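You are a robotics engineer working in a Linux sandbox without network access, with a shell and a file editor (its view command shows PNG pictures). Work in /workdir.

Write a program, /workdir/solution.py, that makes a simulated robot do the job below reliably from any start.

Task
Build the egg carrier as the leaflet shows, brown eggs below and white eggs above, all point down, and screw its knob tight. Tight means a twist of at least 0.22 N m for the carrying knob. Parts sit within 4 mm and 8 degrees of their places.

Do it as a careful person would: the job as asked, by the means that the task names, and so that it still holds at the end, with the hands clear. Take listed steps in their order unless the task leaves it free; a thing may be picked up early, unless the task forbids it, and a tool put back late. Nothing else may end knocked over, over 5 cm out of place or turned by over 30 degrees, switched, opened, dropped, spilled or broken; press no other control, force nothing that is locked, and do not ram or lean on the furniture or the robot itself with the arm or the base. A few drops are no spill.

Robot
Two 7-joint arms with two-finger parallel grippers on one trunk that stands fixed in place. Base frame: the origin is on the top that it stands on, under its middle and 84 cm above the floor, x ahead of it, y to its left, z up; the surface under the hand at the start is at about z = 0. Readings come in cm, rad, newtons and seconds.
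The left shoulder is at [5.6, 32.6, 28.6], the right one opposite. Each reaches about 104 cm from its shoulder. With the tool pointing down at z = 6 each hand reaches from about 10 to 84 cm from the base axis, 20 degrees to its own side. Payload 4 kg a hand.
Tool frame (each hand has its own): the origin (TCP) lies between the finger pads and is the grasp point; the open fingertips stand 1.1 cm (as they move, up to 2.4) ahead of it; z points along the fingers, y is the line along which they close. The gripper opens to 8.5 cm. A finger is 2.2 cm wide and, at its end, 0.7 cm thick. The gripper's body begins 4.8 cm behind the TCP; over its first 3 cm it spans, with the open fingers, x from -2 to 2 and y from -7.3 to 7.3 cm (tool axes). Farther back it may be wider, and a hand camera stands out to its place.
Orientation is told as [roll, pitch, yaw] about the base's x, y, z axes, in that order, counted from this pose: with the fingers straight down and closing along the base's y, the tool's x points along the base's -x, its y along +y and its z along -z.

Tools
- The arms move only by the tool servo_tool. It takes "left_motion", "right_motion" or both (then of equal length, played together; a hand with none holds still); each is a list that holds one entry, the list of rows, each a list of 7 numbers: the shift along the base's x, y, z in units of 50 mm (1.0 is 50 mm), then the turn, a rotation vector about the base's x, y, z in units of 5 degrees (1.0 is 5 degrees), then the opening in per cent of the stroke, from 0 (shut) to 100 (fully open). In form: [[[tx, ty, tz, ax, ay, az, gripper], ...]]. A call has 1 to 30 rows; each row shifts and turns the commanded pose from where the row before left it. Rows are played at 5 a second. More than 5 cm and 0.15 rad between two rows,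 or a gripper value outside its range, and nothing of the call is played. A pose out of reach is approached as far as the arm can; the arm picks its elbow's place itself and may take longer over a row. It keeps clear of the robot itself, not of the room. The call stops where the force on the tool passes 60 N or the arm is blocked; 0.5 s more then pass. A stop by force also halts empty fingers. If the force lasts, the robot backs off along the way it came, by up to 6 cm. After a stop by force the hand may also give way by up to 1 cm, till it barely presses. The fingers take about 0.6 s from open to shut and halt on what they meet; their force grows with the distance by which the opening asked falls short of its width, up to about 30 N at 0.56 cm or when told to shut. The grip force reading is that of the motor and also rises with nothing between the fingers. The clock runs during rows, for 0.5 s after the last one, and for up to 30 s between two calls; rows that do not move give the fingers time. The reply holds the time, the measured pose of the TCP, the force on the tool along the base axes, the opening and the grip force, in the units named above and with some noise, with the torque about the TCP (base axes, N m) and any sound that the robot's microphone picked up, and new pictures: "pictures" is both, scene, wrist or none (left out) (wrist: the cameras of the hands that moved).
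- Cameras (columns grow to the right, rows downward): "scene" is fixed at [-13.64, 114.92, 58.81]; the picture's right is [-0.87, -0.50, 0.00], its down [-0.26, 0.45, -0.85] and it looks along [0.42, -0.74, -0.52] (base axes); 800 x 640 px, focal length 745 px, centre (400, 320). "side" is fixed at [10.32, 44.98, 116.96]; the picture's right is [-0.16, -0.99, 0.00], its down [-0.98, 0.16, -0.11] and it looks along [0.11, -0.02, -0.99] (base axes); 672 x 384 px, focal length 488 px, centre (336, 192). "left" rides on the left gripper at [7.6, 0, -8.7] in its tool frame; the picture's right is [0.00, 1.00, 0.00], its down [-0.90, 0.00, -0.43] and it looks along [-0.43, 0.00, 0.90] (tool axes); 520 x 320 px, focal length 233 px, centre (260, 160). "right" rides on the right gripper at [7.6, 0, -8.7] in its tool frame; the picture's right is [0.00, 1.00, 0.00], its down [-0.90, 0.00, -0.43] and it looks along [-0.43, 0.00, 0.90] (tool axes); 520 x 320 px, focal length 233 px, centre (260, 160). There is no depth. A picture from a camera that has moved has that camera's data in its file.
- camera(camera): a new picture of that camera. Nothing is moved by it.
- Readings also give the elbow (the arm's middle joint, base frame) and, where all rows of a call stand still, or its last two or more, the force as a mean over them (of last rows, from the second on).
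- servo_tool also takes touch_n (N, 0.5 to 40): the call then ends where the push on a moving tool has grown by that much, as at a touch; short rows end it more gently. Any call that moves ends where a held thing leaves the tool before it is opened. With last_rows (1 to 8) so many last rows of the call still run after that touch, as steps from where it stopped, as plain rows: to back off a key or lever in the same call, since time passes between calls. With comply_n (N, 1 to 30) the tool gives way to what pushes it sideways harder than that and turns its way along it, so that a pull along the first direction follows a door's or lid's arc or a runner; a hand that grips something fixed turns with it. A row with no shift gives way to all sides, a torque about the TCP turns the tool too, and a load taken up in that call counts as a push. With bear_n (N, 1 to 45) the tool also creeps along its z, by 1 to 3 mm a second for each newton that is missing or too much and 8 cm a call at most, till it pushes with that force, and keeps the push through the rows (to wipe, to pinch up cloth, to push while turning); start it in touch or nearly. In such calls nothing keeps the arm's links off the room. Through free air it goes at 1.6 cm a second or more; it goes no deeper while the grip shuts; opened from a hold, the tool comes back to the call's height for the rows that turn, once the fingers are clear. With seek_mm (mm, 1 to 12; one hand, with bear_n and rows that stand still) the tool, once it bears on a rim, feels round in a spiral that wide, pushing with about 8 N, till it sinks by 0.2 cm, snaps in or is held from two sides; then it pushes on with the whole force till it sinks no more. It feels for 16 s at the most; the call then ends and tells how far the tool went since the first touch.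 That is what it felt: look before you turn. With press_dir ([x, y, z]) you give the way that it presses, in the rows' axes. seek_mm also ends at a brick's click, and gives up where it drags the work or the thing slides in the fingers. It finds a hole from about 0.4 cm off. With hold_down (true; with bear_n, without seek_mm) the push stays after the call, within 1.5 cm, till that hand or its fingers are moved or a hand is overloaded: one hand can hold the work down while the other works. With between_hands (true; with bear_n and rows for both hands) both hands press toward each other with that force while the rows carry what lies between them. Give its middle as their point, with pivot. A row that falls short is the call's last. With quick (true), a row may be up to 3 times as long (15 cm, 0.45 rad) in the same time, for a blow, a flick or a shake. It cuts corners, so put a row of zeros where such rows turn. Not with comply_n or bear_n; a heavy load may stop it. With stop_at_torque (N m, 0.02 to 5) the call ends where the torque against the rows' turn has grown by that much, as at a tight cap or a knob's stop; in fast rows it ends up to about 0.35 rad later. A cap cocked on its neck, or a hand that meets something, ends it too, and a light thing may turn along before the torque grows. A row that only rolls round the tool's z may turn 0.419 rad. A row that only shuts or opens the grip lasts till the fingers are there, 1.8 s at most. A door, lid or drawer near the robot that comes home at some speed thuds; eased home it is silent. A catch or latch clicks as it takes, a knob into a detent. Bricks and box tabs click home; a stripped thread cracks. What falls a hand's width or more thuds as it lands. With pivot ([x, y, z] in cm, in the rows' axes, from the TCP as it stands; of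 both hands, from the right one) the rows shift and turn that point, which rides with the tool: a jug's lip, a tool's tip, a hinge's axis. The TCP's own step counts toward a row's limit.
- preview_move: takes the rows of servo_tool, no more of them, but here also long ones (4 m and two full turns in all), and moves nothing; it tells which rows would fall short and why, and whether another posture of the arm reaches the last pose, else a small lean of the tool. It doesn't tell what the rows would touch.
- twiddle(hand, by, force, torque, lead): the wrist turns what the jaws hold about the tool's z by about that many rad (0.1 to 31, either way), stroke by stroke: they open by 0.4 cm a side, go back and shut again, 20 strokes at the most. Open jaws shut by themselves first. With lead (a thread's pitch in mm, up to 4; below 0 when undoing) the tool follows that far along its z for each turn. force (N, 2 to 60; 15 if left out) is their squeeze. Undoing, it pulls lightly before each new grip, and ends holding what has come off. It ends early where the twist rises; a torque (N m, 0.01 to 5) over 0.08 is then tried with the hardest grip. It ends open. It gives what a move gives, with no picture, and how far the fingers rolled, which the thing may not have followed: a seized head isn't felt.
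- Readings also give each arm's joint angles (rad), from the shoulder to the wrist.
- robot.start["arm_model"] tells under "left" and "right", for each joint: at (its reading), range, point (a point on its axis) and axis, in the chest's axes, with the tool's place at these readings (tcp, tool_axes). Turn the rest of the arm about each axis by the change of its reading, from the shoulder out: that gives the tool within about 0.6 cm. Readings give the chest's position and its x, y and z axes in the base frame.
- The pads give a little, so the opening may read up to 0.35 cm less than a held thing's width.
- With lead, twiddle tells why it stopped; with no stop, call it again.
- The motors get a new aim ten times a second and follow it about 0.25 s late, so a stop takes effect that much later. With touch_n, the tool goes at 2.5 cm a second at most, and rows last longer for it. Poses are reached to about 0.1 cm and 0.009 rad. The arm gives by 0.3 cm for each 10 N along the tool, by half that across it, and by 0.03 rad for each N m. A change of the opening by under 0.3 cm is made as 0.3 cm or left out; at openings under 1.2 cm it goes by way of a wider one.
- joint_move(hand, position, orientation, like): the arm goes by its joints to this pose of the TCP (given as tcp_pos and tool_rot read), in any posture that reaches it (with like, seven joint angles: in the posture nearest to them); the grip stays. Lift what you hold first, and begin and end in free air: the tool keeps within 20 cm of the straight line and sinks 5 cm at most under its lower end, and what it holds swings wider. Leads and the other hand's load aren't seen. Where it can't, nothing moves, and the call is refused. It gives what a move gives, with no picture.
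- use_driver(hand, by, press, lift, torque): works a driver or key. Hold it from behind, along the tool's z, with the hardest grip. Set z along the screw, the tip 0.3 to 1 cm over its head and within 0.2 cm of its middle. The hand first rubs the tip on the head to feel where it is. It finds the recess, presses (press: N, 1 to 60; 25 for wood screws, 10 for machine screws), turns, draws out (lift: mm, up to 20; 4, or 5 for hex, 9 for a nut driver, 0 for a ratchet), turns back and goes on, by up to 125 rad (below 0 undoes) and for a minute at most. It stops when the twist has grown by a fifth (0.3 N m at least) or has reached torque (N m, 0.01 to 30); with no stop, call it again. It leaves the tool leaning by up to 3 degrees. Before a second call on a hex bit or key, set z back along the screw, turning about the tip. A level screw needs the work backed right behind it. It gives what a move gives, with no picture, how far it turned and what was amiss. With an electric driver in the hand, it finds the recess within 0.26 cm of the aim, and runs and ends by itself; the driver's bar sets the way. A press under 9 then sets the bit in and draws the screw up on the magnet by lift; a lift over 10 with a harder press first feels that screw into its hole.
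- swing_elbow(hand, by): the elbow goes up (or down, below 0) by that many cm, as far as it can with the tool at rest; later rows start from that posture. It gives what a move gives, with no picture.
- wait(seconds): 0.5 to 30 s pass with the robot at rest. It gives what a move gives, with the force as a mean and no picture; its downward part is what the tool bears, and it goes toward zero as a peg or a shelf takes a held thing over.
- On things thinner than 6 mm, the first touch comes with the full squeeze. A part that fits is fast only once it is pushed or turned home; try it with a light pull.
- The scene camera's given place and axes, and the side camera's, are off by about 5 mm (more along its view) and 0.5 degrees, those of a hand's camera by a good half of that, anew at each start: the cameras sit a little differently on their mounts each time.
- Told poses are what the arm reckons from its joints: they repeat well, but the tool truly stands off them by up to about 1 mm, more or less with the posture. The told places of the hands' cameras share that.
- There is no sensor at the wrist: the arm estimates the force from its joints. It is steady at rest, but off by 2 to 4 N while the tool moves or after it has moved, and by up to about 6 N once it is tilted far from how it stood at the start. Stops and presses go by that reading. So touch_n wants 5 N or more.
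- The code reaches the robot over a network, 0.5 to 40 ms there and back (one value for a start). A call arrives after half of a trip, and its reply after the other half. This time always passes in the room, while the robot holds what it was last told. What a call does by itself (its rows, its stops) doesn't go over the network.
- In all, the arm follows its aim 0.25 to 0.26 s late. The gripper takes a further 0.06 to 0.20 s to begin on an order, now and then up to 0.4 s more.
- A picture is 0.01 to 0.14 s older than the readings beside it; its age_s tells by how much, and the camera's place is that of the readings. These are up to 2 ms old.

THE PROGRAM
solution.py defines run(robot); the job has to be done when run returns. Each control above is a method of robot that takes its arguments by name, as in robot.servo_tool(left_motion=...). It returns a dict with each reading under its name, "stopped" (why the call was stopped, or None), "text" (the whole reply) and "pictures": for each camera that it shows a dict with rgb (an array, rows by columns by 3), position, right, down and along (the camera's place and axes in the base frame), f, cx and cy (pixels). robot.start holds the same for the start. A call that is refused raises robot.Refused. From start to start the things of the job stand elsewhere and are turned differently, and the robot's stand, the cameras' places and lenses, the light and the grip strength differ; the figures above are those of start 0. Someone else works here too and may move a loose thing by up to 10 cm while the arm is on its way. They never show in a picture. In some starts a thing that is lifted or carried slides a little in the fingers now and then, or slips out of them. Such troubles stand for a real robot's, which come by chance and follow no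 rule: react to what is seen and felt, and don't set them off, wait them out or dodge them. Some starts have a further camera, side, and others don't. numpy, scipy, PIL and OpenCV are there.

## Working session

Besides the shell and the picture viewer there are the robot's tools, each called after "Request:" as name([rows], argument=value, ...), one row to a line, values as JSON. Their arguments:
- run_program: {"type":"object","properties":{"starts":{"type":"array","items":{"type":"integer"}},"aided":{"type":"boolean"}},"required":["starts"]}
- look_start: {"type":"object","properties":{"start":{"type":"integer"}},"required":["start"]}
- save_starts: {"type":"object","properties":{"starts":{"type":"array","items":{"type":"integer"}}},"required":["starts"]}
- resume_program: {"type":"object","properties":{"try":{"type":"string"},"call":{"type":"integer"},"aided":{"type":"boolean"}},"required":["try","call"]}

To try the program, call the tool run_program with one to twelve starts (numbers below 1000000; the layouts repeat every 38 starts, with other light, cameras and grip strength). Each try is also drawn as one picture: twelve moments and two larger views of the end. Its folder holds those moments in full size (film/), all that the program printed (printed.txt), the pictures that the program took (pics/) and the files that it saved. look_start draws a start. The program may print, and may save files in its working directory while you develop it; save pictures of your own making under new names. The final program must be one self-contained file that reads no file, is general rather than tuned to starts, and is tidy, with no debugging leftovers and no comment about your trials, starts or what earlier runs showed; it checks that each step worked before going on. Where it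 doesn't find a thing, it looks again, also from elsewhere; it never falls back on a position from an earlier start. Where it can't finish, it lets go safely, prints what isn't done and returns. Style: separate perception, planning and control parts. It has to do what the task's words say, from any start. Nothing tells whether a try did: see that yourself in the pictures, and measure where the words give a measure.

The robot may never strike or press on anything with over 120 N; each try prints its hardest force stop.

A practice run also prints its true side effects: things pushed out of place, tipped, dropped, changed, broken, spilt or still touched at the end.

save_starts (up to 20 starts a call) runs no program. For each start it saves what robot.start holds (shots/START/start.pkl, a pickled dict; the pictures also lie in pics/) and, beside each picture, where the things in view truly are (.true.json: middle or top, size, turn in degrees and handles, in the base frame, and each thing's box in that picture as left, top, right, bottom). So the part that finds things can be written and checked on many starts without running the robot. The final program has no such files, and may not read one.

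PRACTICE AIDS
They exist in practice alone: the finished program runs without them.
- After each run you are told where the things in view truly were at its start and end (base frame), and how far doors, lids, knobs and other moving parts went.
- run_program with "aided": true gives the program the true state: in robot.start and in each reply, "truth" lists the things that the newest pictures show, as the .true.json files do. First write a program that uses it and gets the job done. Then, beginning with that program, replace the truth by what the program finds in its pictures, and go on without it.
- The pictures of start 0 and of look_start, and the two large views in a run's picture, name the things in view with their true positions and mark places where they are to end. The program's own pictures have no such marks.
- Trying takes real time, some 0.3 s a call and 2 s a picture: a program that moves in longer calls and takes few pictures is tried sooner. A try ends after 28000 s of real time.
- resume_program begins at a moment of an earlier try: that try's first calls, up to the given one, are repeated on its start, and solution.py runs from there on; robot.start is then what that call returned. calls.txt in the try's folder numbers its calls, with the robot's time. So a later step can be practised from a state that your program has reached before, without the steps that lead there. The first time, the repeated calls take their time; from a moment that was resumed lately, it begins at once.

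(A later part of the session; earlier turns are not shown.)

```bash
cd /workdir && cat src/a_head.py src/a_log.py src/b_parts.py
```

```text
"""Builds the egg carrier of the leaflet with the left arm and its hand camera.

The file has five parts: models (parts, robot, kitchen), perception, planning,
control, and the job itself.  Lengths are in cm, in the robot's base frame.
"""
import re
from contextlib import suppress
from dataclasses import dataclass, field, replace
from functools import cache, cached_property
from itertools import groupby, islice

import cv2
import numpy as np
from scipy.spatial.transform import Rotation

X, Y, UP = np.eye(3)
TOOL_DOWN = np.diag([-1.0, 1.0, -1.0])


def unit(v):
    v = np.asarray(v, float)
    return v / np.maximum(np.linalg.norm(v, axis=-1, keepdims=True), 1e-12)


def length(v):
    return np.sqrt((np.asarray(v, float) ** 2).sum(-1))


def turn(rotvec):
    return Rotation.from_rotvec(rotvec).as_matrix()


def turn_between(a, b):
    """Rotation vector(s) that take the orientation a to the orientation b."""
    return Rotation.from_matrix(b @ np.swapaxes(a, -1, -2)).as_rotvec()


def spin(degrees):
    """Rotation(s) about the vertical."""
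    return turn(np.multiply.outer(np.radians(degrees), UP))


def upright_to(axis):
    """The least rotation that takes the vertical to this axis."""
    normal = np.cross(UP, axis)
    if length(normal) < 1e-9:
        return np.eye(3) if axis[2] > 0 else turn(np.pi * X)
    return turn(unit(normal) * np.arctan2(length(normal), axis[2]))


def angle(a, b):
    """Angle between two directions, in degrees."""
    return np.degrees(np.arccos(np.clip((unit(a) * unit(b)).sum(-1), -1, 1)))


def tool_axes(heading, tilt):
    """Tool orientation(s): turned by heading about the vertical, and tilted about the
    closing line so that the camera sinks (tilt > 0) or rises (tilt < 0).  In degrees."""
    return spin(heading) @ turn(np.multiply.outer(-np.radians(tilt), Y)) @ TOOL_DOWN


def grid(*values):
    """All combinations of the values, as one flat array for each."""
    return [axis.ravel().astype(float) for axis in np.meshgrid(*values, indexing="ij")]


def circle(radius, z=0.0, n=48, centre=(0.0, 0.0)):
    a = np.arange(n) * 2 * np.pi / n
    return np.stack([centre[0] + radius * np.cos(a), centre[1] + radius * np.sin(a), np.full(n, z)], 1)
import time  # DEV
np.set_printoptions(precision=2, suppress=True, linewidth=200)  # DEV
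CLOCK, TRUTH = [0.0, 0, 0], []  # DEV
def log(*a): print(f'[{CLOCK[1]} p{CLOCK[2]} t{CLOCK[0]:.0f} c{time.process_time():.0f}]', *[round(float(x), 2) if isinstance(x, (float, np.floating)) else x for x in a], file=open('log.txt', 'a'))  # DEV
def tell(part):  # DEV
    near = [t for t in TRUTH if part.kind.split()[-1] in t['name'] and length(part.p - t['centre']) < 3]  # DEV
    t = min(near, key=lambda t: length(part.p - t['centre']), default=None)  # DEV
    yaw = f" yaw {np.degrees(np.arctan2(part.R[1, 0], part.R[0, 0])) % 60:.1f}" if part.shape.hole_ring else ''  # DEV
    return f"{part.kind} {part.p} lean {part.lean:.1f}{yaw}" + (f" (err {part.p - t['centre']} true {t['tilt']}" + (f" yaw {t['yaw'] % 60:.1f})" if yaw else ')') if t else '')  # DEV
import json  # DEV
RESUME = None  # DEV
def checkpoint(job):  # DEV
    w, rig, dump = job.world, job.rig, lambda ps: [(p.kind, p.p.tolist(), p.R.tolist()) for p in ps]  # DEV
    readings = {f'{a.side}_{k}': v for a in (rig.arm, rig.idle) for k, v in (('joint angles', a.q.tolist()), ('tcp_pos', a.p.tolist()), ('gripper_width', a.width), ('torque', [0, 0, 0]), ('tool_rot', Rotation.from_matrix(a.R @ TOOL_DOWN).as_euler('xyz').tolist()))}  # DEV
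    print(json.dumps(dict(call=CLOCK[1], fixed=dump([w.tray, w.stand]), loose=dump(w.loose), built=dump(w.built), mount=rig.arm.mount.tolist(), arm_model=rig.robot.start['arm_model'], chest=rig.robot.start['chest position'], readings=dict(readings, time_s=CLOCK[0])), default=lambda a: a.tolist()), file=open('states.txt', 'a'))  # DEV
def restore(job):  # DEV
    load = lambda key: [Part(k, np.array(p), np.array(R)) for k, p, R in RESUME[key]]  # DEV
    job.rig.world = w = World(load('fixed')[0]); w.stand, w.loose, w.built = load('fixed')[1], load('loose'), load('built')  # DEV
    job.rig.arm.mount[:] = RESUME['mount']; CLOCK[1] = RESUME['call']; RESUME['step'] = 0  # DEV
def resumed_past(job, kind):  # DEV
    RESUME['step'] += 6 if kind.endswith('egg') else 1  # DEV
    return RESUME['step'] <= len(RESUME['built'])  # DEV
PRESS = ['']  # DEV
def extras(reply):  # DEV
    lines = [l for l in reply.get('text', '').split('\n') if l and not l.startswith(('left', 'right', 'time_s', 'chest', 'stopped', 'stops so', 'fingers rolled', 'strokes'))]  # DEV
    press = [l for l in lines if l.startswith('hardest')]  # DEV
    if press and press[0] != PRESS[0]: PRESS[0] = press[0]; log('  !!PRESS', press[0])  # DEV
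    if [l for l in lines if l not in press]: log('  !!TEXT', ' '.join(l for l in lines if l not in press)[:200])  # DEV
# =============================================================================
# Models: the parts and the kitchen
# =============================================================================

@dataclass(frozen=True, eq=False)
class Solid:
    """A box, drum or egg-like ellipsoid, with the berth that the robot gives it."""
    form: str
    p: np.ndarray
    half: tuple
    R: np.ndarray = field(default_factory=lambda: np.eye(3))
    berth: float = 0.0

    def distance(self, points):
        local, half = (points - self.p) @ self.R, np.array(self.half)
        if self.form == "egg":
            scaled = length(local / half)
            return scaled * (scaled - 1) / np.maximum(length(local / half ** 2), 1e-9)
        if self.form == "drum":
            out = np.stack([length(local[..., :2]) - half[0], np.abs(local[..., 2]) - half[2]], -1)
        else:
            out = np.abs(local) - half
        return length(np.maximum(out, 0)) + np.minimum(out.max(-1), 0)

    def chord(self, points, eye):
        """How much of the line from each point to the eye runs inside."""
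        start, way = (points - self.p) @ self.R / self.half, (eye - points) @ self.R / self.half
        enter, leave = 0.0, 1.0
        for axes in {"box": ([0], [1], [2]), "drum": ([0, 1], [2]), "egg": ([0, 1, 2],)}[self.form]:
            a = (way[..., axes] ** 2).sum(-1) + 1e-12
            b = (start[..., axes] * way[..., axes]).sum(-1)
            root = np.sqrt(np.maximum(b * b - a * ((start[..., axes] ** 2).sum(-1) - 1), 0))
            enter, leave = np.maximum(enter, (-b - root) / a), np.minimum(leave, (root - b) / a)
        return np.maximum(leave - enter, 0) * length(eye - points)


def box(low, high, berth=0.0):
    low, high = np.array(low, float), np.array(high, float)
    return Solid("box", (low + high) / 2, tuple((high - low) / 2), berth=berth)


def bar(a, b, radius, berth=0.0):
    a, b = np.array(a, float), np.array(b, float)
    return Solid("drum", (a + b) / 2, (radius, radius, length(b - a) / 2), upright_to(unit(b - a)), berth)


@dataclass(frozen=True)
class Shape:
    """A round part: its profile (radius, height above its middle) from the underside round to
    the top, the width and the stretch of its axis at which it is gripped, and the ring of six
    holes that it may have."""
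    profile: tuple
    grip: tuple = ()
    hole_ring: float = 0.0
    hole_radius: float = 0.0

    @cached_property
    def drums(self):
        """Radius, bottom and top of the drums that enclose it."""
        return [(max(r, s), a, b) for (r, a), (s, b) in zip(self.profile, self.profile[1:]) if b > a]

    @cached_property
    def radius(self):
        return max(r for r, _ in self.profile)

    @cached_property
    def half_height(self):
        return -min(z for _, z in self.profile)


def egg_shape(radius=2.14, half=2.85, taper=0.105):
    t = np.linspace(0, np.pi, 61)
    return Shape(tuple(zip(radius * np.sin(t) * (1 - taper * np.cos(t)), -half * np.cos(t))), (2 * radius, 0.3, 0.3))


def bored(*outside):
    """The profile of a part that slides on the post."""
    low, high = outside[0][1], outside[-1][1]
    return (BORE, low + 0.3), (BORE, low), *outside, (BORE, high), (BORE, high - 0.3)


BORE, POST_RADIUS, POST_LENGTH = 0.5, 0.45, 18.4
SHAPES = {
    "brown egg": egg_shape(),
    "white egg": egg_shape(),
    "short spacer": Shape(bored((1.0, -1.0), (1.0, 1.0)), (2.0, -1.0, 1.0)),
    "long spacer": Shape(bored((1.0, -2.1), (1.0, 2.1)), (2.0, -2.1, 2.1)),
    "plate": Shape(bored((7.8, -1.1), (7.8, -0.75), (1.1, -0.75), (1.1, 1.1)), (2.2, -0.75, 1.1), 5.3, 1.85),
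    "lid": Shape(bored((5.8, -1.1), (5.8, -0.75), (1.1, -0.75), (1.1, 1.1)), (2.2, -0.75, 1.1), 3.6, 0.8),
    "knob": Shape(((0.45, -1.5), (0.45, -1.8), (0.95, -1.8), (0.95, -0.3), (1.8, 0.0), (1.8, 1.4), (1.4, 1.8), (0, 1.8)),
                  (3.6, 0.0, 1.4)),
    "stand": Shape(((0, -0.6), (6.0, -0.6), (6.0, 0.6), (POST_RADIUS, 0.6), (POST_RADIUS, 17.2),
                    (0.4, 17.2), (0.4, 0.6 + POST_LENGTH), (0, 0.6 + POST_LENGTH))),
    "tray": Shape(((0, -1.0), (15.3, -1.0))),
}
TRAY_HALF = (12.2, 9.2, 1.0)
TRAY_HOLES = np.array([(x, y, 1.0) for x in (-9, -3, 3, 9) for y in (-6, 0, 6)], float)
EGG_WAIST = 0.3         # the widest ring lies this far above an egg's middle
EGG_SEAT = 1.2          # an egg's middle above the hole that it sits in
EGG_LYING = 80          # degrees by which a lying egg leans
KNOB_THREAD = 0.74      # the knob is screwed down by this much
MAT_TOP = 1.4
LOW_LAYER = 7.5         # no loose part reaches higher
HOLES_HEADING = 90      # the leaflet has a hole of each plate and of the lid in this direction
BILL = ["short spacer", "plate", *["brown egg"] * 6, "long spacer", "plate", *["white egg"] * 6,
        "long spacer", "lid", "knob"]       # in the order of the leaflet's steps


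@dataclass(eq=False)
class Part:
    """A thing of the job; the third column of R is its axis, up when it is the right way up."""
    kind: str
    p: np.ndarray
    R: np.ndarray = field(default_factory=lambda: np.eye(3))

    @property
    def shape(self):
        return SHAPES[self.kind]

    @property
    def axis(self):
        return self.R[:, 2]

    @property
    def lean(self):
        return angle(self.axis, UP)

    @property
    def is_egg(self):
        return self.kind.endswith("egg")

    @property
    def is_spacer(self):
        return self.kind.endswith("spacer")

    @property
    def hole_turn(self):
        """By how many degrees its holes stand off the leaflet's direction."""
        return (np.degrees(np.arctan2(self.R[1, 0], self.R[0, 0])) - HOLES_HEADING + 30) % 60 - 30

    def at(self, local):
        return self.p + np.asarray(local, float) @ self.R.T

    def moved(self, p, R):
        """This part, given in the frame p, R, as seen from the base."""
        return Part(self.kind, p + R @ self.p, R @ self.R)

    def seen_from(self, p, R):
        return Part(self.kind, (self.p - p) @ R, R.T @ self.R)

    def shifted(self, by):
        return Part(self.kind, self.p + by, self.R)

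    def turned(self, R, pivot):
        return Part(self.kind, pivot + R @ (self.p - pivot), R @ self.R)

    def take_pose(self, other):
        self.p, self.R = other.p, other.R

    def holes(self):
        if self.kind == "tray":
            return self.at(TRAY_HOLES)
        return self.at(circle(self.shape.hole_ring, self.shape.drums[0][2], 6))

    def drop(self):
        """How far its lowest point lies under its middle."""
        r, z = np.array(self.shape.profile).T
        return np.max(r * length(self.axis[:2]) - z * self.axis[2])

    def solids(self, berth=0.0):
        if self.is_egg:
            half = self.shape.radius, self.shape.radius, self.shape.half_height - 0.05
            return [Solid("egg", self.at(0.12 * UP), half, self.R, berth)]
        if self.kind == "tray":
            return [Solid("box", self.p, TRAY_HALF, self.R, berth)]
        return [Solid("drum", self.at((a + b) / 2 * UP), (r, r, (b - a) / 2), self.R, berth)
                for r, a, b in self.shape.drums]

    def balls(self):
        """Balls (x, y, z, radius) that outline the part."""
        if self.is_egg:
            local = [(0, 0, EGG_WAIST, self.shape.radius), (0, 0, 1.0, 1.85), (0, 0, -0.6, 1.9), (0, 0, -1.35, 1.5)]
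        else:
            local = [(x, y, z, 0.0) for r, a, b in self.shape.drums for z in np.linspace(a, b, 1 + round(b - a))
                     for x, y, _ in circle(r, n=max(8, round(5 * r)))]
            local += [(x, y, z, 0.3) for r, a, _ in self.shape.drums for ring in np.arange(2.0, r - 0.5, 1.6)
                      for x, y, z in circle(ring, a + 0.3, round(3.5 * ring))]
        local = np.array(local, float)
        return np.hstack([self.at(local[:, :3]), local[:, 3:]])


class Kitchen:
    """The fixed furnishing round the mat.  The robot stands somewhere along the counter, so
    all of it is laid out from the place of the egg tray, which the cameras give."""

    def __init__(self, tray):
        self.origin = tray.p * (1, 1, 0) - (6.0, 19.3, 0)
        self.mat = self._box((-9.0, -57.5, 0), (21.0, 29.5, MAT_TOP))
        self.counter = self._box((-35, -170, -10), (45, 31.5, 0))
        slope = turn(np.radians(28) * Y)
        self.leaflet = Solid("box", self.origin + (31.4, -19.8, 13.5), (0.5, 21.0, 15.6), slope, 0.15)
        self.behind_leaflet = [self._box((25.5, -41, 0), (45, 1, 3))]
        self.pegs = [self._post(16.4, y, 0.35, 2.5, 0.15) for y in (-22.5, -16.5, -10.5)]
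        self.clutter = [
            self._post(34.3, 11.8, 5.95, 17.5, 0.15),          # canister
            self._post(26.0, -52.0, 3.7, 24.0, 0.6),           # washing-up liquid
            self._post(33.0, -46.5, 4.8, 29.5, 0.6),           # spray bottle
            self._post(23.5, -65.0, 6.0, 16.5, 0.6),           # jug
            self._box((-8.5, -99, 0), (19.5, -71, 11.5), 0.6),  # pan
            self._box((20, -130, 0), (45, -68, 22), 1.0),      # colander and tubs
            self._box((30, -68, 0), (45, -50, 32), 1.0),       # bottles
        ]
        self.walls = [
            self._box((13.7, -10.5, 46.5), (45, 46, 140), 1.6),   # shelf with the dish rack
            self._box((15.5, -115, 45.5), (45, -10, 140), 1.6),   # spice shelves
            self._box((28, -13, 36), (45, -7, 47), 1.0),          # shelf brackets
            self._box((44, -200, -10), (60, 200, 140), 1.5),      # back wall
            self._box((19.5, 44.5, -84), (45, 160, 140), 1.5),    # side wall
        ]

    def _box(self, low, high, berth=0.0):
        return box(self.origin + low, self.origin + high, berth)

    def _post(self, x, y, radius, height, berth):
        return bar(self.origin + (x, y, 0), self.origin + (x, y, height), radius, berth)

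    def solids(self):
        return [self.mat, self.counter, self.leaflet] + self.pegs + self.clutter + self.walls


class Obstacles:
    """Distances to a set of solids."""

    def __init__(self, solids):
        self.solids = list(solids)
        middles = np.array([s.p for s in self.solids]).reshape(-1, 3)
        spans = np.array([np.abs(s.R) @ s.half + s.berth for s in self.solids]).reshape(-1, 3)
        self.low, self.high = middles - spans, middles + spans

    def clearance(self, centres, radii, limit=3.0):
        """The least gap, up to the limit, of each of n groups of balls (n, m, 3)."""
        gaps = np.full(len(centres), limit)
        if not len(centres):
            return gaps
        reach = np.broadcast_to(radii, centres.shape[1:2]) + limit
        low, high = (centres - reach[:, None]).min(1), (centres + reach[:, None]).max(1)
        near = ((low[:, None] < self.high) & (high[:, None] > self.low)).all(2)
        for k in np.flatnonzero(near.any(0)):
            rows, solid = near[:, k], self.solids[k]
            gaps[rows] = np.minimum(gaps[rows], (solid.distance(centres[rows]) - radii).min(1) - solid.berth)
        return gaps

    def hide(self, points, eye):
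        """Which of the points cannot be seen from the eye."""
        hidden = np.zeros(len(points), bool)
        if len(points) and self.solids:
            middle = points.mean(0)
            way, spread = unit(eye - middle), length(points - middle).max()
            offset, size = (self.low + self.high) / 2 - middle, length(self.high - self.low) / 2 + spread
            along = np.clip(offset @ way, 0, length(eye - middle))
            for k in np.flatnonzero(length(offset - along[:, None] * way) < size):
                hidden |= self.solids[k].chord(points, eye) > 0.35
        return hidden


class World:
    """What is known of the scene: the fixtures, the loose parts and the parts built in."""

    def __init__(self, tray):
        self.tray, self.kitchen, self.stand = tray, Kitchen(tray), None
        self.loose, self.built = [], []

    def parts(self):
        return [part for part in (self.tray, self.stand, *self.built, *self.loose) if part]

    def solids(self, without=()):
        return self.kitchen.solids() + [s for part in self.parts() if part not in without for s in part.solids()]

    def room(self, *without):
        return Obstacles(self.solids(without))

    def floor(self, points, reach=0.0):
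        """Height of the highest surface that could bear a thing within the reach of these points."""
        height = np.zeros(np.shape(points)[:-1])
        for base in [self.kitchen.mat] + [part.solids()[0] for part in (self.tray, self.stand) if part]:
            level = np.asarray(points) * (1, 1, 0) + base.p[2] * UP
            height = np.where(base.distance(level) < reach, np.maximum(height, base.p[2] + base.half[2]), height)
        return height

    def holes(self):
        """The holes in which an egg can sit."""
        return np.vstack([part.holes() for part in (self.tray, *self.built) if part.kind in ("tray", "plate")])

    @property
    def post_top(self):
        return self.stand.at(self.stand.shape.profile[-1][1] * UP)[2]

    def next_on_post(self, kind):
        """The pose in which a part comes to lie on the stack."""
        stacked = [part for part in (self.stand, *self.built) if not part.is_egg]
        height = stacked[-1].p[2] + stacked[-1].shape.half_height + SHAPES[kind].half_height
        return Part(kind, self.stand.p * (1, 1, 0) + height * UP, spin(HOLES_HEADING))

    def tier(self):
        """The uppermost plate and what has been built in since."""
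        return self.built[max(k for k, part in enumerate(self.built) if part.kind == "plate"):]

    def over_plate(self, part):
        return part.is_egg and any(other.kind == "plate" and length(other.p - part.p) < 6.5 for other in self.built)

    def turn_round_post(self, parts, degrees):
        for part in parts:
            part.take_pose(part.turned(spin(degrees), self.stand.p))

    def forget(self, part):
        self.loose, self.built = ([other for other in parts if other is not part] for parts in (self.loose, self.built))

    def on_post(self, part):
        return not part.is_egg and length((part.p - self.stand.p)[:2]) < 0.8 and part.lean < 15

    def missing(self, kind):
        return BILL.count(kind) - sum(part.kind == kind for part in self.parts())

    def spots(self, pitch, area=None):
        """Points on the counter and the mat that the furnishing leaves free: all round the job, or
        within an area given by its middle and radius."""
        x, y = grid(np.arange(-28, 38, pitch), np.arange(-68, 32, pitch))
        points = self.kitchen.origin + np.stack([x, y, 0 * x], 1)
        if area is not None:
            points = points[length((points - area[0])[:, :2]) < area[1]]
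        points[:, 2] = self.floor(points)
        furnishing = Obstacles(self.kitchen.clutter + [self.kitchen.leaflet] + self.kitchen.behind_leaflet)
        return points[furnishing.clearance(points[:, None] + UP, np.zeros(1)) > 0]
```

```bash
cd /workdir && cat src/c_robot.py src/e1_space.py
```

```text
# =============================================================================
# Models: the robot
# =============================================================================

FULL_OPENING = 8.53
CAMERA_AT = np.array([7.6, 0.0, -8.7])
CAMERA_AXES = np.stack([Y, unit([-0.90, 0.0, -0.43]), unit([-0.43, 0.0, 0.90])], 1)     # right, down, along


def finger_advance(opening):
    """How much farther ahead the fingers stand at this opening than when fully open."""
    return np.sqrt(5.75 ** 2 - (3.7 - (FULL_OPENING - opening) / 2) ** 2) - 4.4


def finger_tip(opening):
    return 1.1 + finger_advance(opening)


def finger_pads(opening):
    """Points on the two finger ends, in the tool frame."""
    tip, inner = finger_tip(opening), opening / 2
    return np.array([(x, side * y, tip - back, 0.0) for side in (-1, 1) for y in (inner, inner + 0.75)
                     for x in (-1.1, 0.0, 1.1) for back in (0.0, 0.9, 1.9, 3.0)])


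def hand_balls(opening):
    """Balls (x, y, z, radius) that cover the hand behind its finger ends, in the tool frame."""
    advance, half = finger_advance(opening), opening / 2
    knuckle = np.array([half + 2.45, advance - 4.0])
    crank = np.array([6.2 - 0.21 * (FULL_OPENING - opening) / 2, -8.7 + 0.55 * (FULL_OPENING - opening) / 2])
    joint, pivot = np.array([half + 0.8, advance - 3.3]), np.array([1.3, -7.7])
    links = [(np.array([half + 0.7, advance - 1.6]), 0.6, 0.6), (joint, 1.3, 0.7)]
    links += [(joint + (pivot - joint) * t, 1.35, 0.65) for t in (0.25, 0.5, 0.75, 1.0)]
    links += [((joint + knuckle) / 2, 0.6, 0.8)]
    links += [(knuckle + (crank - knuckle) * t, 0.6, 0.85) for t in (0.0, 0.33, 0.67, 1.0)]
    balls = [(x * wide, side * y, z, r) for (y, z), wide, r in links for side in (-1, 1) for x in (-1, 1)]
    balls += [(0, y, -8.2, 1.9) for y in (-2.3, 0, 2.3)] + [(0, y, -6.5, 1.75) for y in (-1.0, 1.0)]
    balls += [(x, y, -11.0, 1.2) for x, y, _ in circle(2.7, n=10)]
    balls += [(0, 0, z, 4.0) for z in (-14.0, -16.5, -19.0, -22.0)] + [(0, 0, -26.0, 5.0)]
    balls += [(-4.95, y, z, 0.75) for y in (-0.8, 0.0, 0.8) for z in (-8.95, -10.5, -12.1)]      # plug
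    balls += [(-3.8, 0, -9.3, 1.1), (5.2, 0, -11.3, 1.0), (8.2, 0, -9.9, 2.1)]                   # camera
    balls += [(5.6, y, -15.0, 1.9) for y in (-3.2, -1.1, 1.1, 3.2)]
    return np.array(balls, float)


def hand_body(opening):
    return np.vstack([finger_pads(opening), hand_balls(opening)])


def hand_in_sight(opening):
    """Small balls that fill what a hand's camera sees of the hand."""
    tip, links = finger_tip(opening), hand_balls(opening)[:44]
    fingers = [(x, side * (opening / 2 + out), tip - back, 0.42) for side in (-1, 1)
               for x in np.linspace(-0.75, 0.75, 5) for back in np.arange(0.35, 3.8, 0.35)
               for out in (0.4, 0.5 + 0.25 * back)]
    return np.vstack([fingers, links, links[-16:] * (1, 1.1, 1, 1) + (0.4, 0, -0.6, 0)])


HAND_ROUGH = np.array([(0, 0, -1.0, 3.5), (0, 4.0, -5.5, 3.2), (0, -4.0, -5.5, 3.2), (0, 0, -11.0, 4.0),
                       (7.0, 0, -10.5, 3.0), (0, 0, -17.0, 4.5)])


def carried(balls, p, R):
    """Balls given in the tool frame, for the tool poses p, R: centres (n, m, 3)."""
    return p[:, None] + balls[:, :3] @ np.swapaxes(R, 1, 2)


class Chain:
    """Kinematics of one arm, for many postures at once."""

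    LINK_BALLS = [(1, 3, 0.3, 5.8), (1, 3, 0.5, 5.6), (1, 3, 0.7, 5.8), (1, 3, 0.86, 6.0), (1, 3, 1.0, 6.8),
                  (3, 5, 0.22, 6.0), (3, 5, 0.42, 5.0), (3, 5, 0.62, 4.8), (3, 5, 0.82, 5.2), (3, 5, 1.0, 5.7)]

    def __init__(self, model, chest):
        R, shift, points, axes = np.eye(3), np.zeros(3), [], []
        for point, axis, at in zip(np.array(model["point"]), model["axis"], model["at"]):
            points.append(R @ point + shift)
            axes.append(R @ axis)
            back = turn(-at * unit(axis))
            shift, R = shift + R @ (point - back @ point), R @ back
        points.append(R @ model["tcp"] + shift)
        self.base = points[0] + chest
        self.links = np.diff(points, axis=0)
        self.signs = np.sign(np.sum(axes, axis=1))
        self.low, self.high = np.array(model["range"]).T
        rise = self.links[:, 2]
        self.shoulder = self.base + rise[0] * UP
        self.upper, self.fore, self.hand = rise[1:3].sum(), rise[3:5].sum(), rise[5:7].sum()

    def frames(self, q):
        """Tool position, tool orientation, and a point and the direction of each joint's axis."""
        q = np.atleast_2d(q) * self.signs
        cos, sin = np.cos(q)[..., None], np.sin(q)[..., None]
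        x, y, z, p = (np.tile(v, (len(q), 1)) for v in (X, Y, UP, self.base))
        points, axes = [], []
        for i, link in enumerate(self.links):
            c, s = cos[:, i], sin[:, i]
            points.append(p)
            axes.append((y if i % 2 else z) * self.signs[i])
            if i % 2:
                z, x = c * z + s * x, c * x - s * z
            else:
                x, y = c * x + s * y, c * y - s * x
            p = p + x * link[0] + y * link[1] + z * link[2]
        return p, np.stack([-x, -y, z], 2), np.stack(points, 1), np.stack(axes, 1)

    def link_balls(self, points):
        centres = [points[:, a] + (points[:, b] - points[:, a]) * t for a, b, t, _ in self.LINK_BALLS]
        return np.stack(centres, 1), np.array([ball[3] for ball in self.LINK_BALLS])

    def track(self, q, p, R, steps=2):
        """Least joint motion from q to the poses p, R, as the servo does it; also the miss."""
        for step in range(steps + 1):
            now, axes_now, points, axes = self.frames(q)
            error = np.hstack([(p - now) / 100, 0.5 * np.cross(axes_now, R, axis=-2).sum(-1)])
            if step == steps:
                return q, length(error * [100, 100, 100, 30, 30, 30])
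            J = np.concatenate([np.cross(axes, now[:, None] - points) / 100, axes], 2)
            gram = np.swapaxes(J, 1, 2) @ J + 1e-5 * np.eye(6)
            q = q + np.clip((J @ np.linalg.solve(gram, error[..., None]))[..., 0], -0.4, 0.4)

    def slack(self, q):
        """How far the nearest joint is from its end, in rad."""
        return np.minimum(q - self.low, self.high - q).min(-1)

    def postures(self, p, R, swivels=(-70, -45, -20, 0, 20, 45, 70), slack=0.04):
        """All postures with the elbow at these swivel angles (0 is up) that reach the poses.
        Returns the index of the pose and the joint angles of each."""
        reach = p - self.hand * R[:, :, 2] - self.shoulder
        span = length(reach)
        index = np.repeat(np.flatnonzero((span > 23) & (span < self.upper + self.fore - 1.0)), len(swivels))
        swivel = np.radians(np.resize(swivels, len(index)))[:, None]
        span, along = span[index, None], unit(reach[index])
        aside = unit(np.cross(along, UP))
        out = np.cos(swivel) * np.cross(aside, along) + np.sin(swivel) * aside
        cos = (self.upper ** 2 + span ** 2 - self.fore ** 2) / (2 * self.upper * span)
        upper = cos * along + np.sqrt(1 - cos ** 2) * out
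        fore = unit(span * along - self.upper * upper)
        hinge = unit(np.cross(upper, fore))
        first = np.stack([np.cross(hinge, upper), hinge, upper], 2)
        second = np.stack([np.cross(hinge, fore), hinge, fore], 1) @ (R[index] * [-1, -1, 1])
        bend = np.radians(angle(upper, fore))[:, None]
        q = np.vstack([np.hstack([a, bend, b]) for a in self._euler(first) for b in self._euler(second)])
        q, index = (q * self.signs + np.pi) % (2 * np.pi) - np.pi, np.tile(index, 4)
        near = self.slack(q) > -0.05
        q, index = q[near], index[near]
        if len(q):
            q, miss = self.track(q, p[index], R[index], steps=3)
            good = (miss < 0.03) & (self.slack(q) > slack)
            q, index = q[good], index[good]
        return index, q

    @staticmethod
    def _euler(R):
        angles = np.stack([np.arctan2(R[:, 1, 2], R[:, 0, 2]), np.arccos(np.clip(R[:, 2, 2], -1, 1)),
                           np.arctan2(R[:, 2, 1], -R[:, 2, 0])], 1)
        return angles, angles * [1, -1, 1] + [np.pi, 0, np.pi]


CAMERA_MAST = [bar((-2, 0, 0), (-2, 0, 13), 6.0, 0.8), box((-13.5, -3.5, 10), (8.5, 6.5, 16), 0.8),
               bar((-1.5, 0, 13), (-22, 0, 100), 2.5, 1.5)]


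def column(chain):
    """An arm's pedestal and shoulder."""
    x, y, z = chain.shoulder
    return [bar((x, y, 0), (x, y, z - 7), 4.8, 0.3), box((x - 6.5, y - 3, 0), (x, y + 3, 10), 0.3),
            Solid("egg", chain.shoulder - UP, (6.8, 6.8, 8.0), berth=0.3)]


def arm_solids(chain, q):
    """An arm at rest, as an obstacle for the other one."""
    p, R, points, _ = (a[0] for a in chain.frames(q))
    overhang = 6 * unit(points[3] - points[1]), 5 * unit(points[5] - points[3])
    return column(chain) + [bar(points[1], points[3] + overhang[0], 6.5, 1.5),
                            bar(points[3], points[5] + overhang[1], 6.0, 1.5),
                            bar(points[5], p - 12 * R[:, 2], 5.0, 1.5),
                            Solid("box", p + R @ (3, 0, -7), (7.0, 7.3, 9.5), R, 1.5)]
# =============================================================================
# Planning: room to move
# =============================================================================

JOINT_COST = np.array([1.0, 1.0, 0.8, 0.8, 0.4, 0.5, 0.25])
JOINT_SWEEP = np.array([60.0, 70.0, 50.0, 55.0, 30.0, 32.0, 10.0])   # cm of motion per rad, at most
MOST_LEAN = 88.0        # on its ways the tool never points upward


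def joint_distance(a, b):
    return length((a - b) * JOINT_COST)


def joint_line(a, b):
    """Postures on the straight way from one to another, a few cm apart."""
    return np.linspace(a, b, 3 + int(np.abs(b - a) @ JOINT_SWEEP / 3.5 + np.abs(b - a).sum() / 0.3))


class Space:
    """The room that one arm has among a set of solids."""

    def __init__(self, chain, solids):
        self.chain = chain
        self.room = Obstacles(solids)
        self.own = Obstacles(column(chain))

    def hand_gap(self, p, R, balls, limit=3.0):
        """Clearance of the balls that ride with the tool, at each of the poses."""
        centres = carried(balls, p, R)
        return np.minimum(self.room.clearance(centres, balls[:, 3], limit),
                          self.own.clearance(centres, balls[:, 3], limit))

    def arm_gap(self, q):
        """Clearance of the links from the room, and of the arm from itself, in each posture."""
        p, R, points, _ = self.chain.frames(q)
        centres, radii = self.chain.link_balls(points)
        hand = carried(HAND_ROUGH, p, R)
        upper = length(hand[:, :, None] - centres[:, None, :5]) - HAND_ROUGH[:, 3:] - radii[:5]
        return np.min([self.room.clearance(centres, radii), self.own.clearance(centres[:, 7:], radii[7:]),
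                       upper.min((1, 2)), (MOST_LEAN - angle(R[:, :, 2], -UP)) / 3], 0)

    def gap(self, q, balls):
        p, R, _, _ = self.chain.frames(q)
        return np.minimum(self.hand_gap(p, R, balls), self.arm_gap(q))

    def gaps_along(self, a, b, balls):
        return self.gap(joint_line(a, b), balls)

    def follow(self, q, poses):
        """Plays tool poses from the postures q as the servo would.  Returns the last postures
        and, for each, the least room for the links and the least slack of the joints."""
        gap, slack = self.arm_gap(q), self.chain.slack(q)
        for p, R in poses:
            q, miss = self.chain.track(q, p, R)
            gap = np.minimum(gap, self.arm_gap(q))
            slack = np.minimum(slack, np.where(miss < 0.05, self.chain.slack(q), -1.0))
        return q, gap, slack


class Router:
    """Finds a way between two postures that is made of a few straight joint motions."""

    def __init__(self, space, balls, start, goal, margin):
        self.space, self.balls, self.margin = space, balls, margin
        self.ends = np.array([start, goal])
        self.end_gaps = space.gap(self.ends, balls) - 0.15
        self.rng = np.random.default_rng(0)

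    def way(self, tries):
        """The postures to go through after the start, or None.  Grows a tree from each end."""
        start, goal = self.ends
        if self._advance(start, goal) is goal:
            return [goal]
        trees = [[(start,)], [(goal,)]]
        for n, aim in enumerate(self._aims(tries)):
            side = n % 2
            reached = self._grow(trees[side], aim, 1.2)
            met = reached and self._grow(trees[1 - side], reached[-1], np.inf)
            if met and met[-1] is reached[-1]:
                way = list(reached + met[-2::-1])
                return self._straighten(way[::-1] if side else way)[1:]
        return None

    def _free(self, q):
        eased = self.end_gaps + 0.12 * (np.abs(q[:, None] - self.ends) @ JOINT_SWEEP)
        return self.space.gap(q, self.balls) >= np.minimum(eased.min(1), self.margin)

    def _advance(self, a, b):
        """How far the arm gets from a toward b: b itself, a posture on the way, or None."""
        q = joint_line(a, b)
        for first in range(1, len(q), 24):
            free = self._free(q[first:first + 24])
            if not free.all():
                last = int(0.8 * (first + np.argmin(free) - 1))
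                return q[last] if last > 1 else None
        return b

    def _grow(self, tree, aim, stride):
        far = joint_distance(np.array([branch[-1] for branch in tree]), aim)
        branch = tree[np.argmin(far)]
        if far.min() > stride:
            aim = branch[-1] + (aim - branch[-1]) * stride / far.min()
        end = self._advance(branch[-1], aim)
        if end is not None:
            tree.append(branch + (end,))
            return tree[-1]
        return None

    def _aims(self, n):
        """Postures to grow toward: the ends with the hand drawn back, then ones round the direct way."""
        chain, rng, (start, goal) = self.space.chain, self.rng, self.ends
        q = np.tile(self.ends, (n // 2, 1))
        p, R, _, _ = chain.frames(q)
        back = rng.uniform((-26, -12, -4), (3, 12, 18), (n, 3)) * rng.uniform(0.25, 1, (n, 1))
        drawn = chain.track(q + rng.normal(0, 0.15, (n, 7)), p + back, turn(rng.normal(0, 0.12, (n, 3))) @ R, steps=4)[0]
        between = start + (goal - start) * rng.uniform(-0.1, 1.1, (n, 1))
        between += rng.normal(0, 1, (n, 7)) * np.minimum(0.25 + 0.006 * np.arange(n), 1.3)[:, None]
        aims = np.where((rng.random(n) < 0.3 + 0.9 ** np.arange(n))[:, None], drawn, between)
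        return np.clip(aims, chain.low + 0.1, chain.high - 0.1)

    def _straighten(self, way):
        def passable(*stops):
            return all(self._advance(a, b) is b for a, b in zip(stops, stops[1:]))

        for share in (0.6, 0.5, 0.3, 0.0):
            i = 0
            while i < len(way) - 2:
                far = next((j for j in range(len(way) - 1, i + 1, -1) if passable(way[i], way[j])), i + 1)
                way, i = way[:i + 1] + way[far:], i + 1
            for i in range(1, len(way) - 1 if share else 0):
                before, after = way[i - 1], way[i + 1]
                split = joint_distance(before, way[i]) / (joint_distance(before, way[i]) + joint_distance(way[i], after))
                pull = share * (before + split * (after - before) - way[i])
                for joints in (np.ones(7), np.arange(7) == 6, np.arange(7) >= 4, np.arange(7) % 2 == 0):
                    if passable(before, way[i] + pull * joints, after):
                        way[i] = way[i] + pull * joints
                        break
        return way


def route(space, balls, start, goal):
    """A way with a wide berth if there is one, else with a narrow one."""
    if space.gap(goal[None], balls)[0] < -0.3:
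        return None
    for margin, tries in ((2.2, 120), (0.8, 400), (0.3, 600)):
        way = Router(space, balls, start, goal, margin).way(tries)
        if way is not None:
            return way
    return None


def awkwardness(chain, q):
    """A cost for postures near a joint's end or with the upper arm or forearm wound far round."""
    wound = np.maximum(np.abs(q[:, 2]) - 1.5, 0) + np.maximum(np.abs(q[:, 4]) - 1.7, 0)
    return 1.5 * wound + 6 * np.maximum(0.3 - chain.slack(q), 0)


def good_postures(space, now, p, R, costs, balls, count=4):
    """The cheapest free postures that reach one of the poses, counting the way there."""
    free = np.flatnonzero(space.hand_gap(p, R, balls) > 2.0)
    index, q = space.chain.postures(p[free], R[free], slack=0.12)
    if not len(q):
        return []
    gap = space.arm_gap(q)
    cost = costs[free][index] + joint_distance(q, now) + awkwardness(space.chain, q) + (3 - gap)
    chosen = []
    for posture in q[gap > 1.5][np.argsort(cost[gap > 1.5])]:
        if len(chosen) < count and all(joint_distance(posture, other) > 0.5 for other in chosen):
            chosen.append(posture)
    return chosen


def plan_rest(space, now, balls):
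    """Postures in which an arm stands aside, out to its own side."""
    ahead, aside, height, heading = grid((8, 16), (14, 22), (6, 10, 16), np.arange(0, 360, 30))
    shoulder = space.chain.shoulder
    p = shoulder + np.stack([ahead, np.sign(shoulder[1]) * aside, height], 1)
    return good_postures(space, now, p, tool_axes(heading, 0 * heading), -aside / 4, balls)


def plan_look(space, now, balls, room, targets, distance, steepest, earlier):
    """Postures in which the hand camera shows the targets, from other sides than the earlier views
    and, if it can be, looking down no more steeply than given, in degrees."""
    heading, tilt, far = grid(np.arange(0, 360, 30), (-45, -30, -15, 0, 15, 30, 45), (0.85, 1.0, 1.25))
    R = tool_axes(heading, tilt)
    eyes = targets.mean(0) - distance * far[:, None] * (R @ CAMERA_AXES @ unit([0, -0.15, 1]))
    sight = targets - eyes[:, None]
    x, y, z = np.moveaxis(sight @ R @ CAMERA_AXES, -1, 0)
    worth = np.where((np.abs(x) < z) & (y > -0.58 * z) & (y < np.where(np.abs(x) < 0.2 * z, 0.45, 0.1) * z), 1.0, 0.0)
    slope = 90 - angle(sight, -UP)
    worth *= np.minimum(1.25 * distance / length(sight), 1) * np.clip(np.minimum(slope / 36, 1 + (steepest - slope) / 45), 0, 1)
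    novelty = np.full(worth.shape, 1.3)
    for view in earlier:
        apart = angle(sight, targets - view.eye) / 50 + angle(R @ Y, view.axes[:, 0])[:, None] / 450
        novelty = np.where(view.sees(targets, room), np.minimum(novelty, np.minimum(apart, 1)), novelty)
    for eye, row in zip(eyes, worth):
        row[row > 0] *= ~room.hide(targets[row > 0], eye)
    gain = (worth * novelty).mean(1)
    useful = gain > 0.05
    return good_postures(space, now, (eyes - R @ CAMERA_AT)[useful], R[useful], -9 * gain[useful], balls)
```

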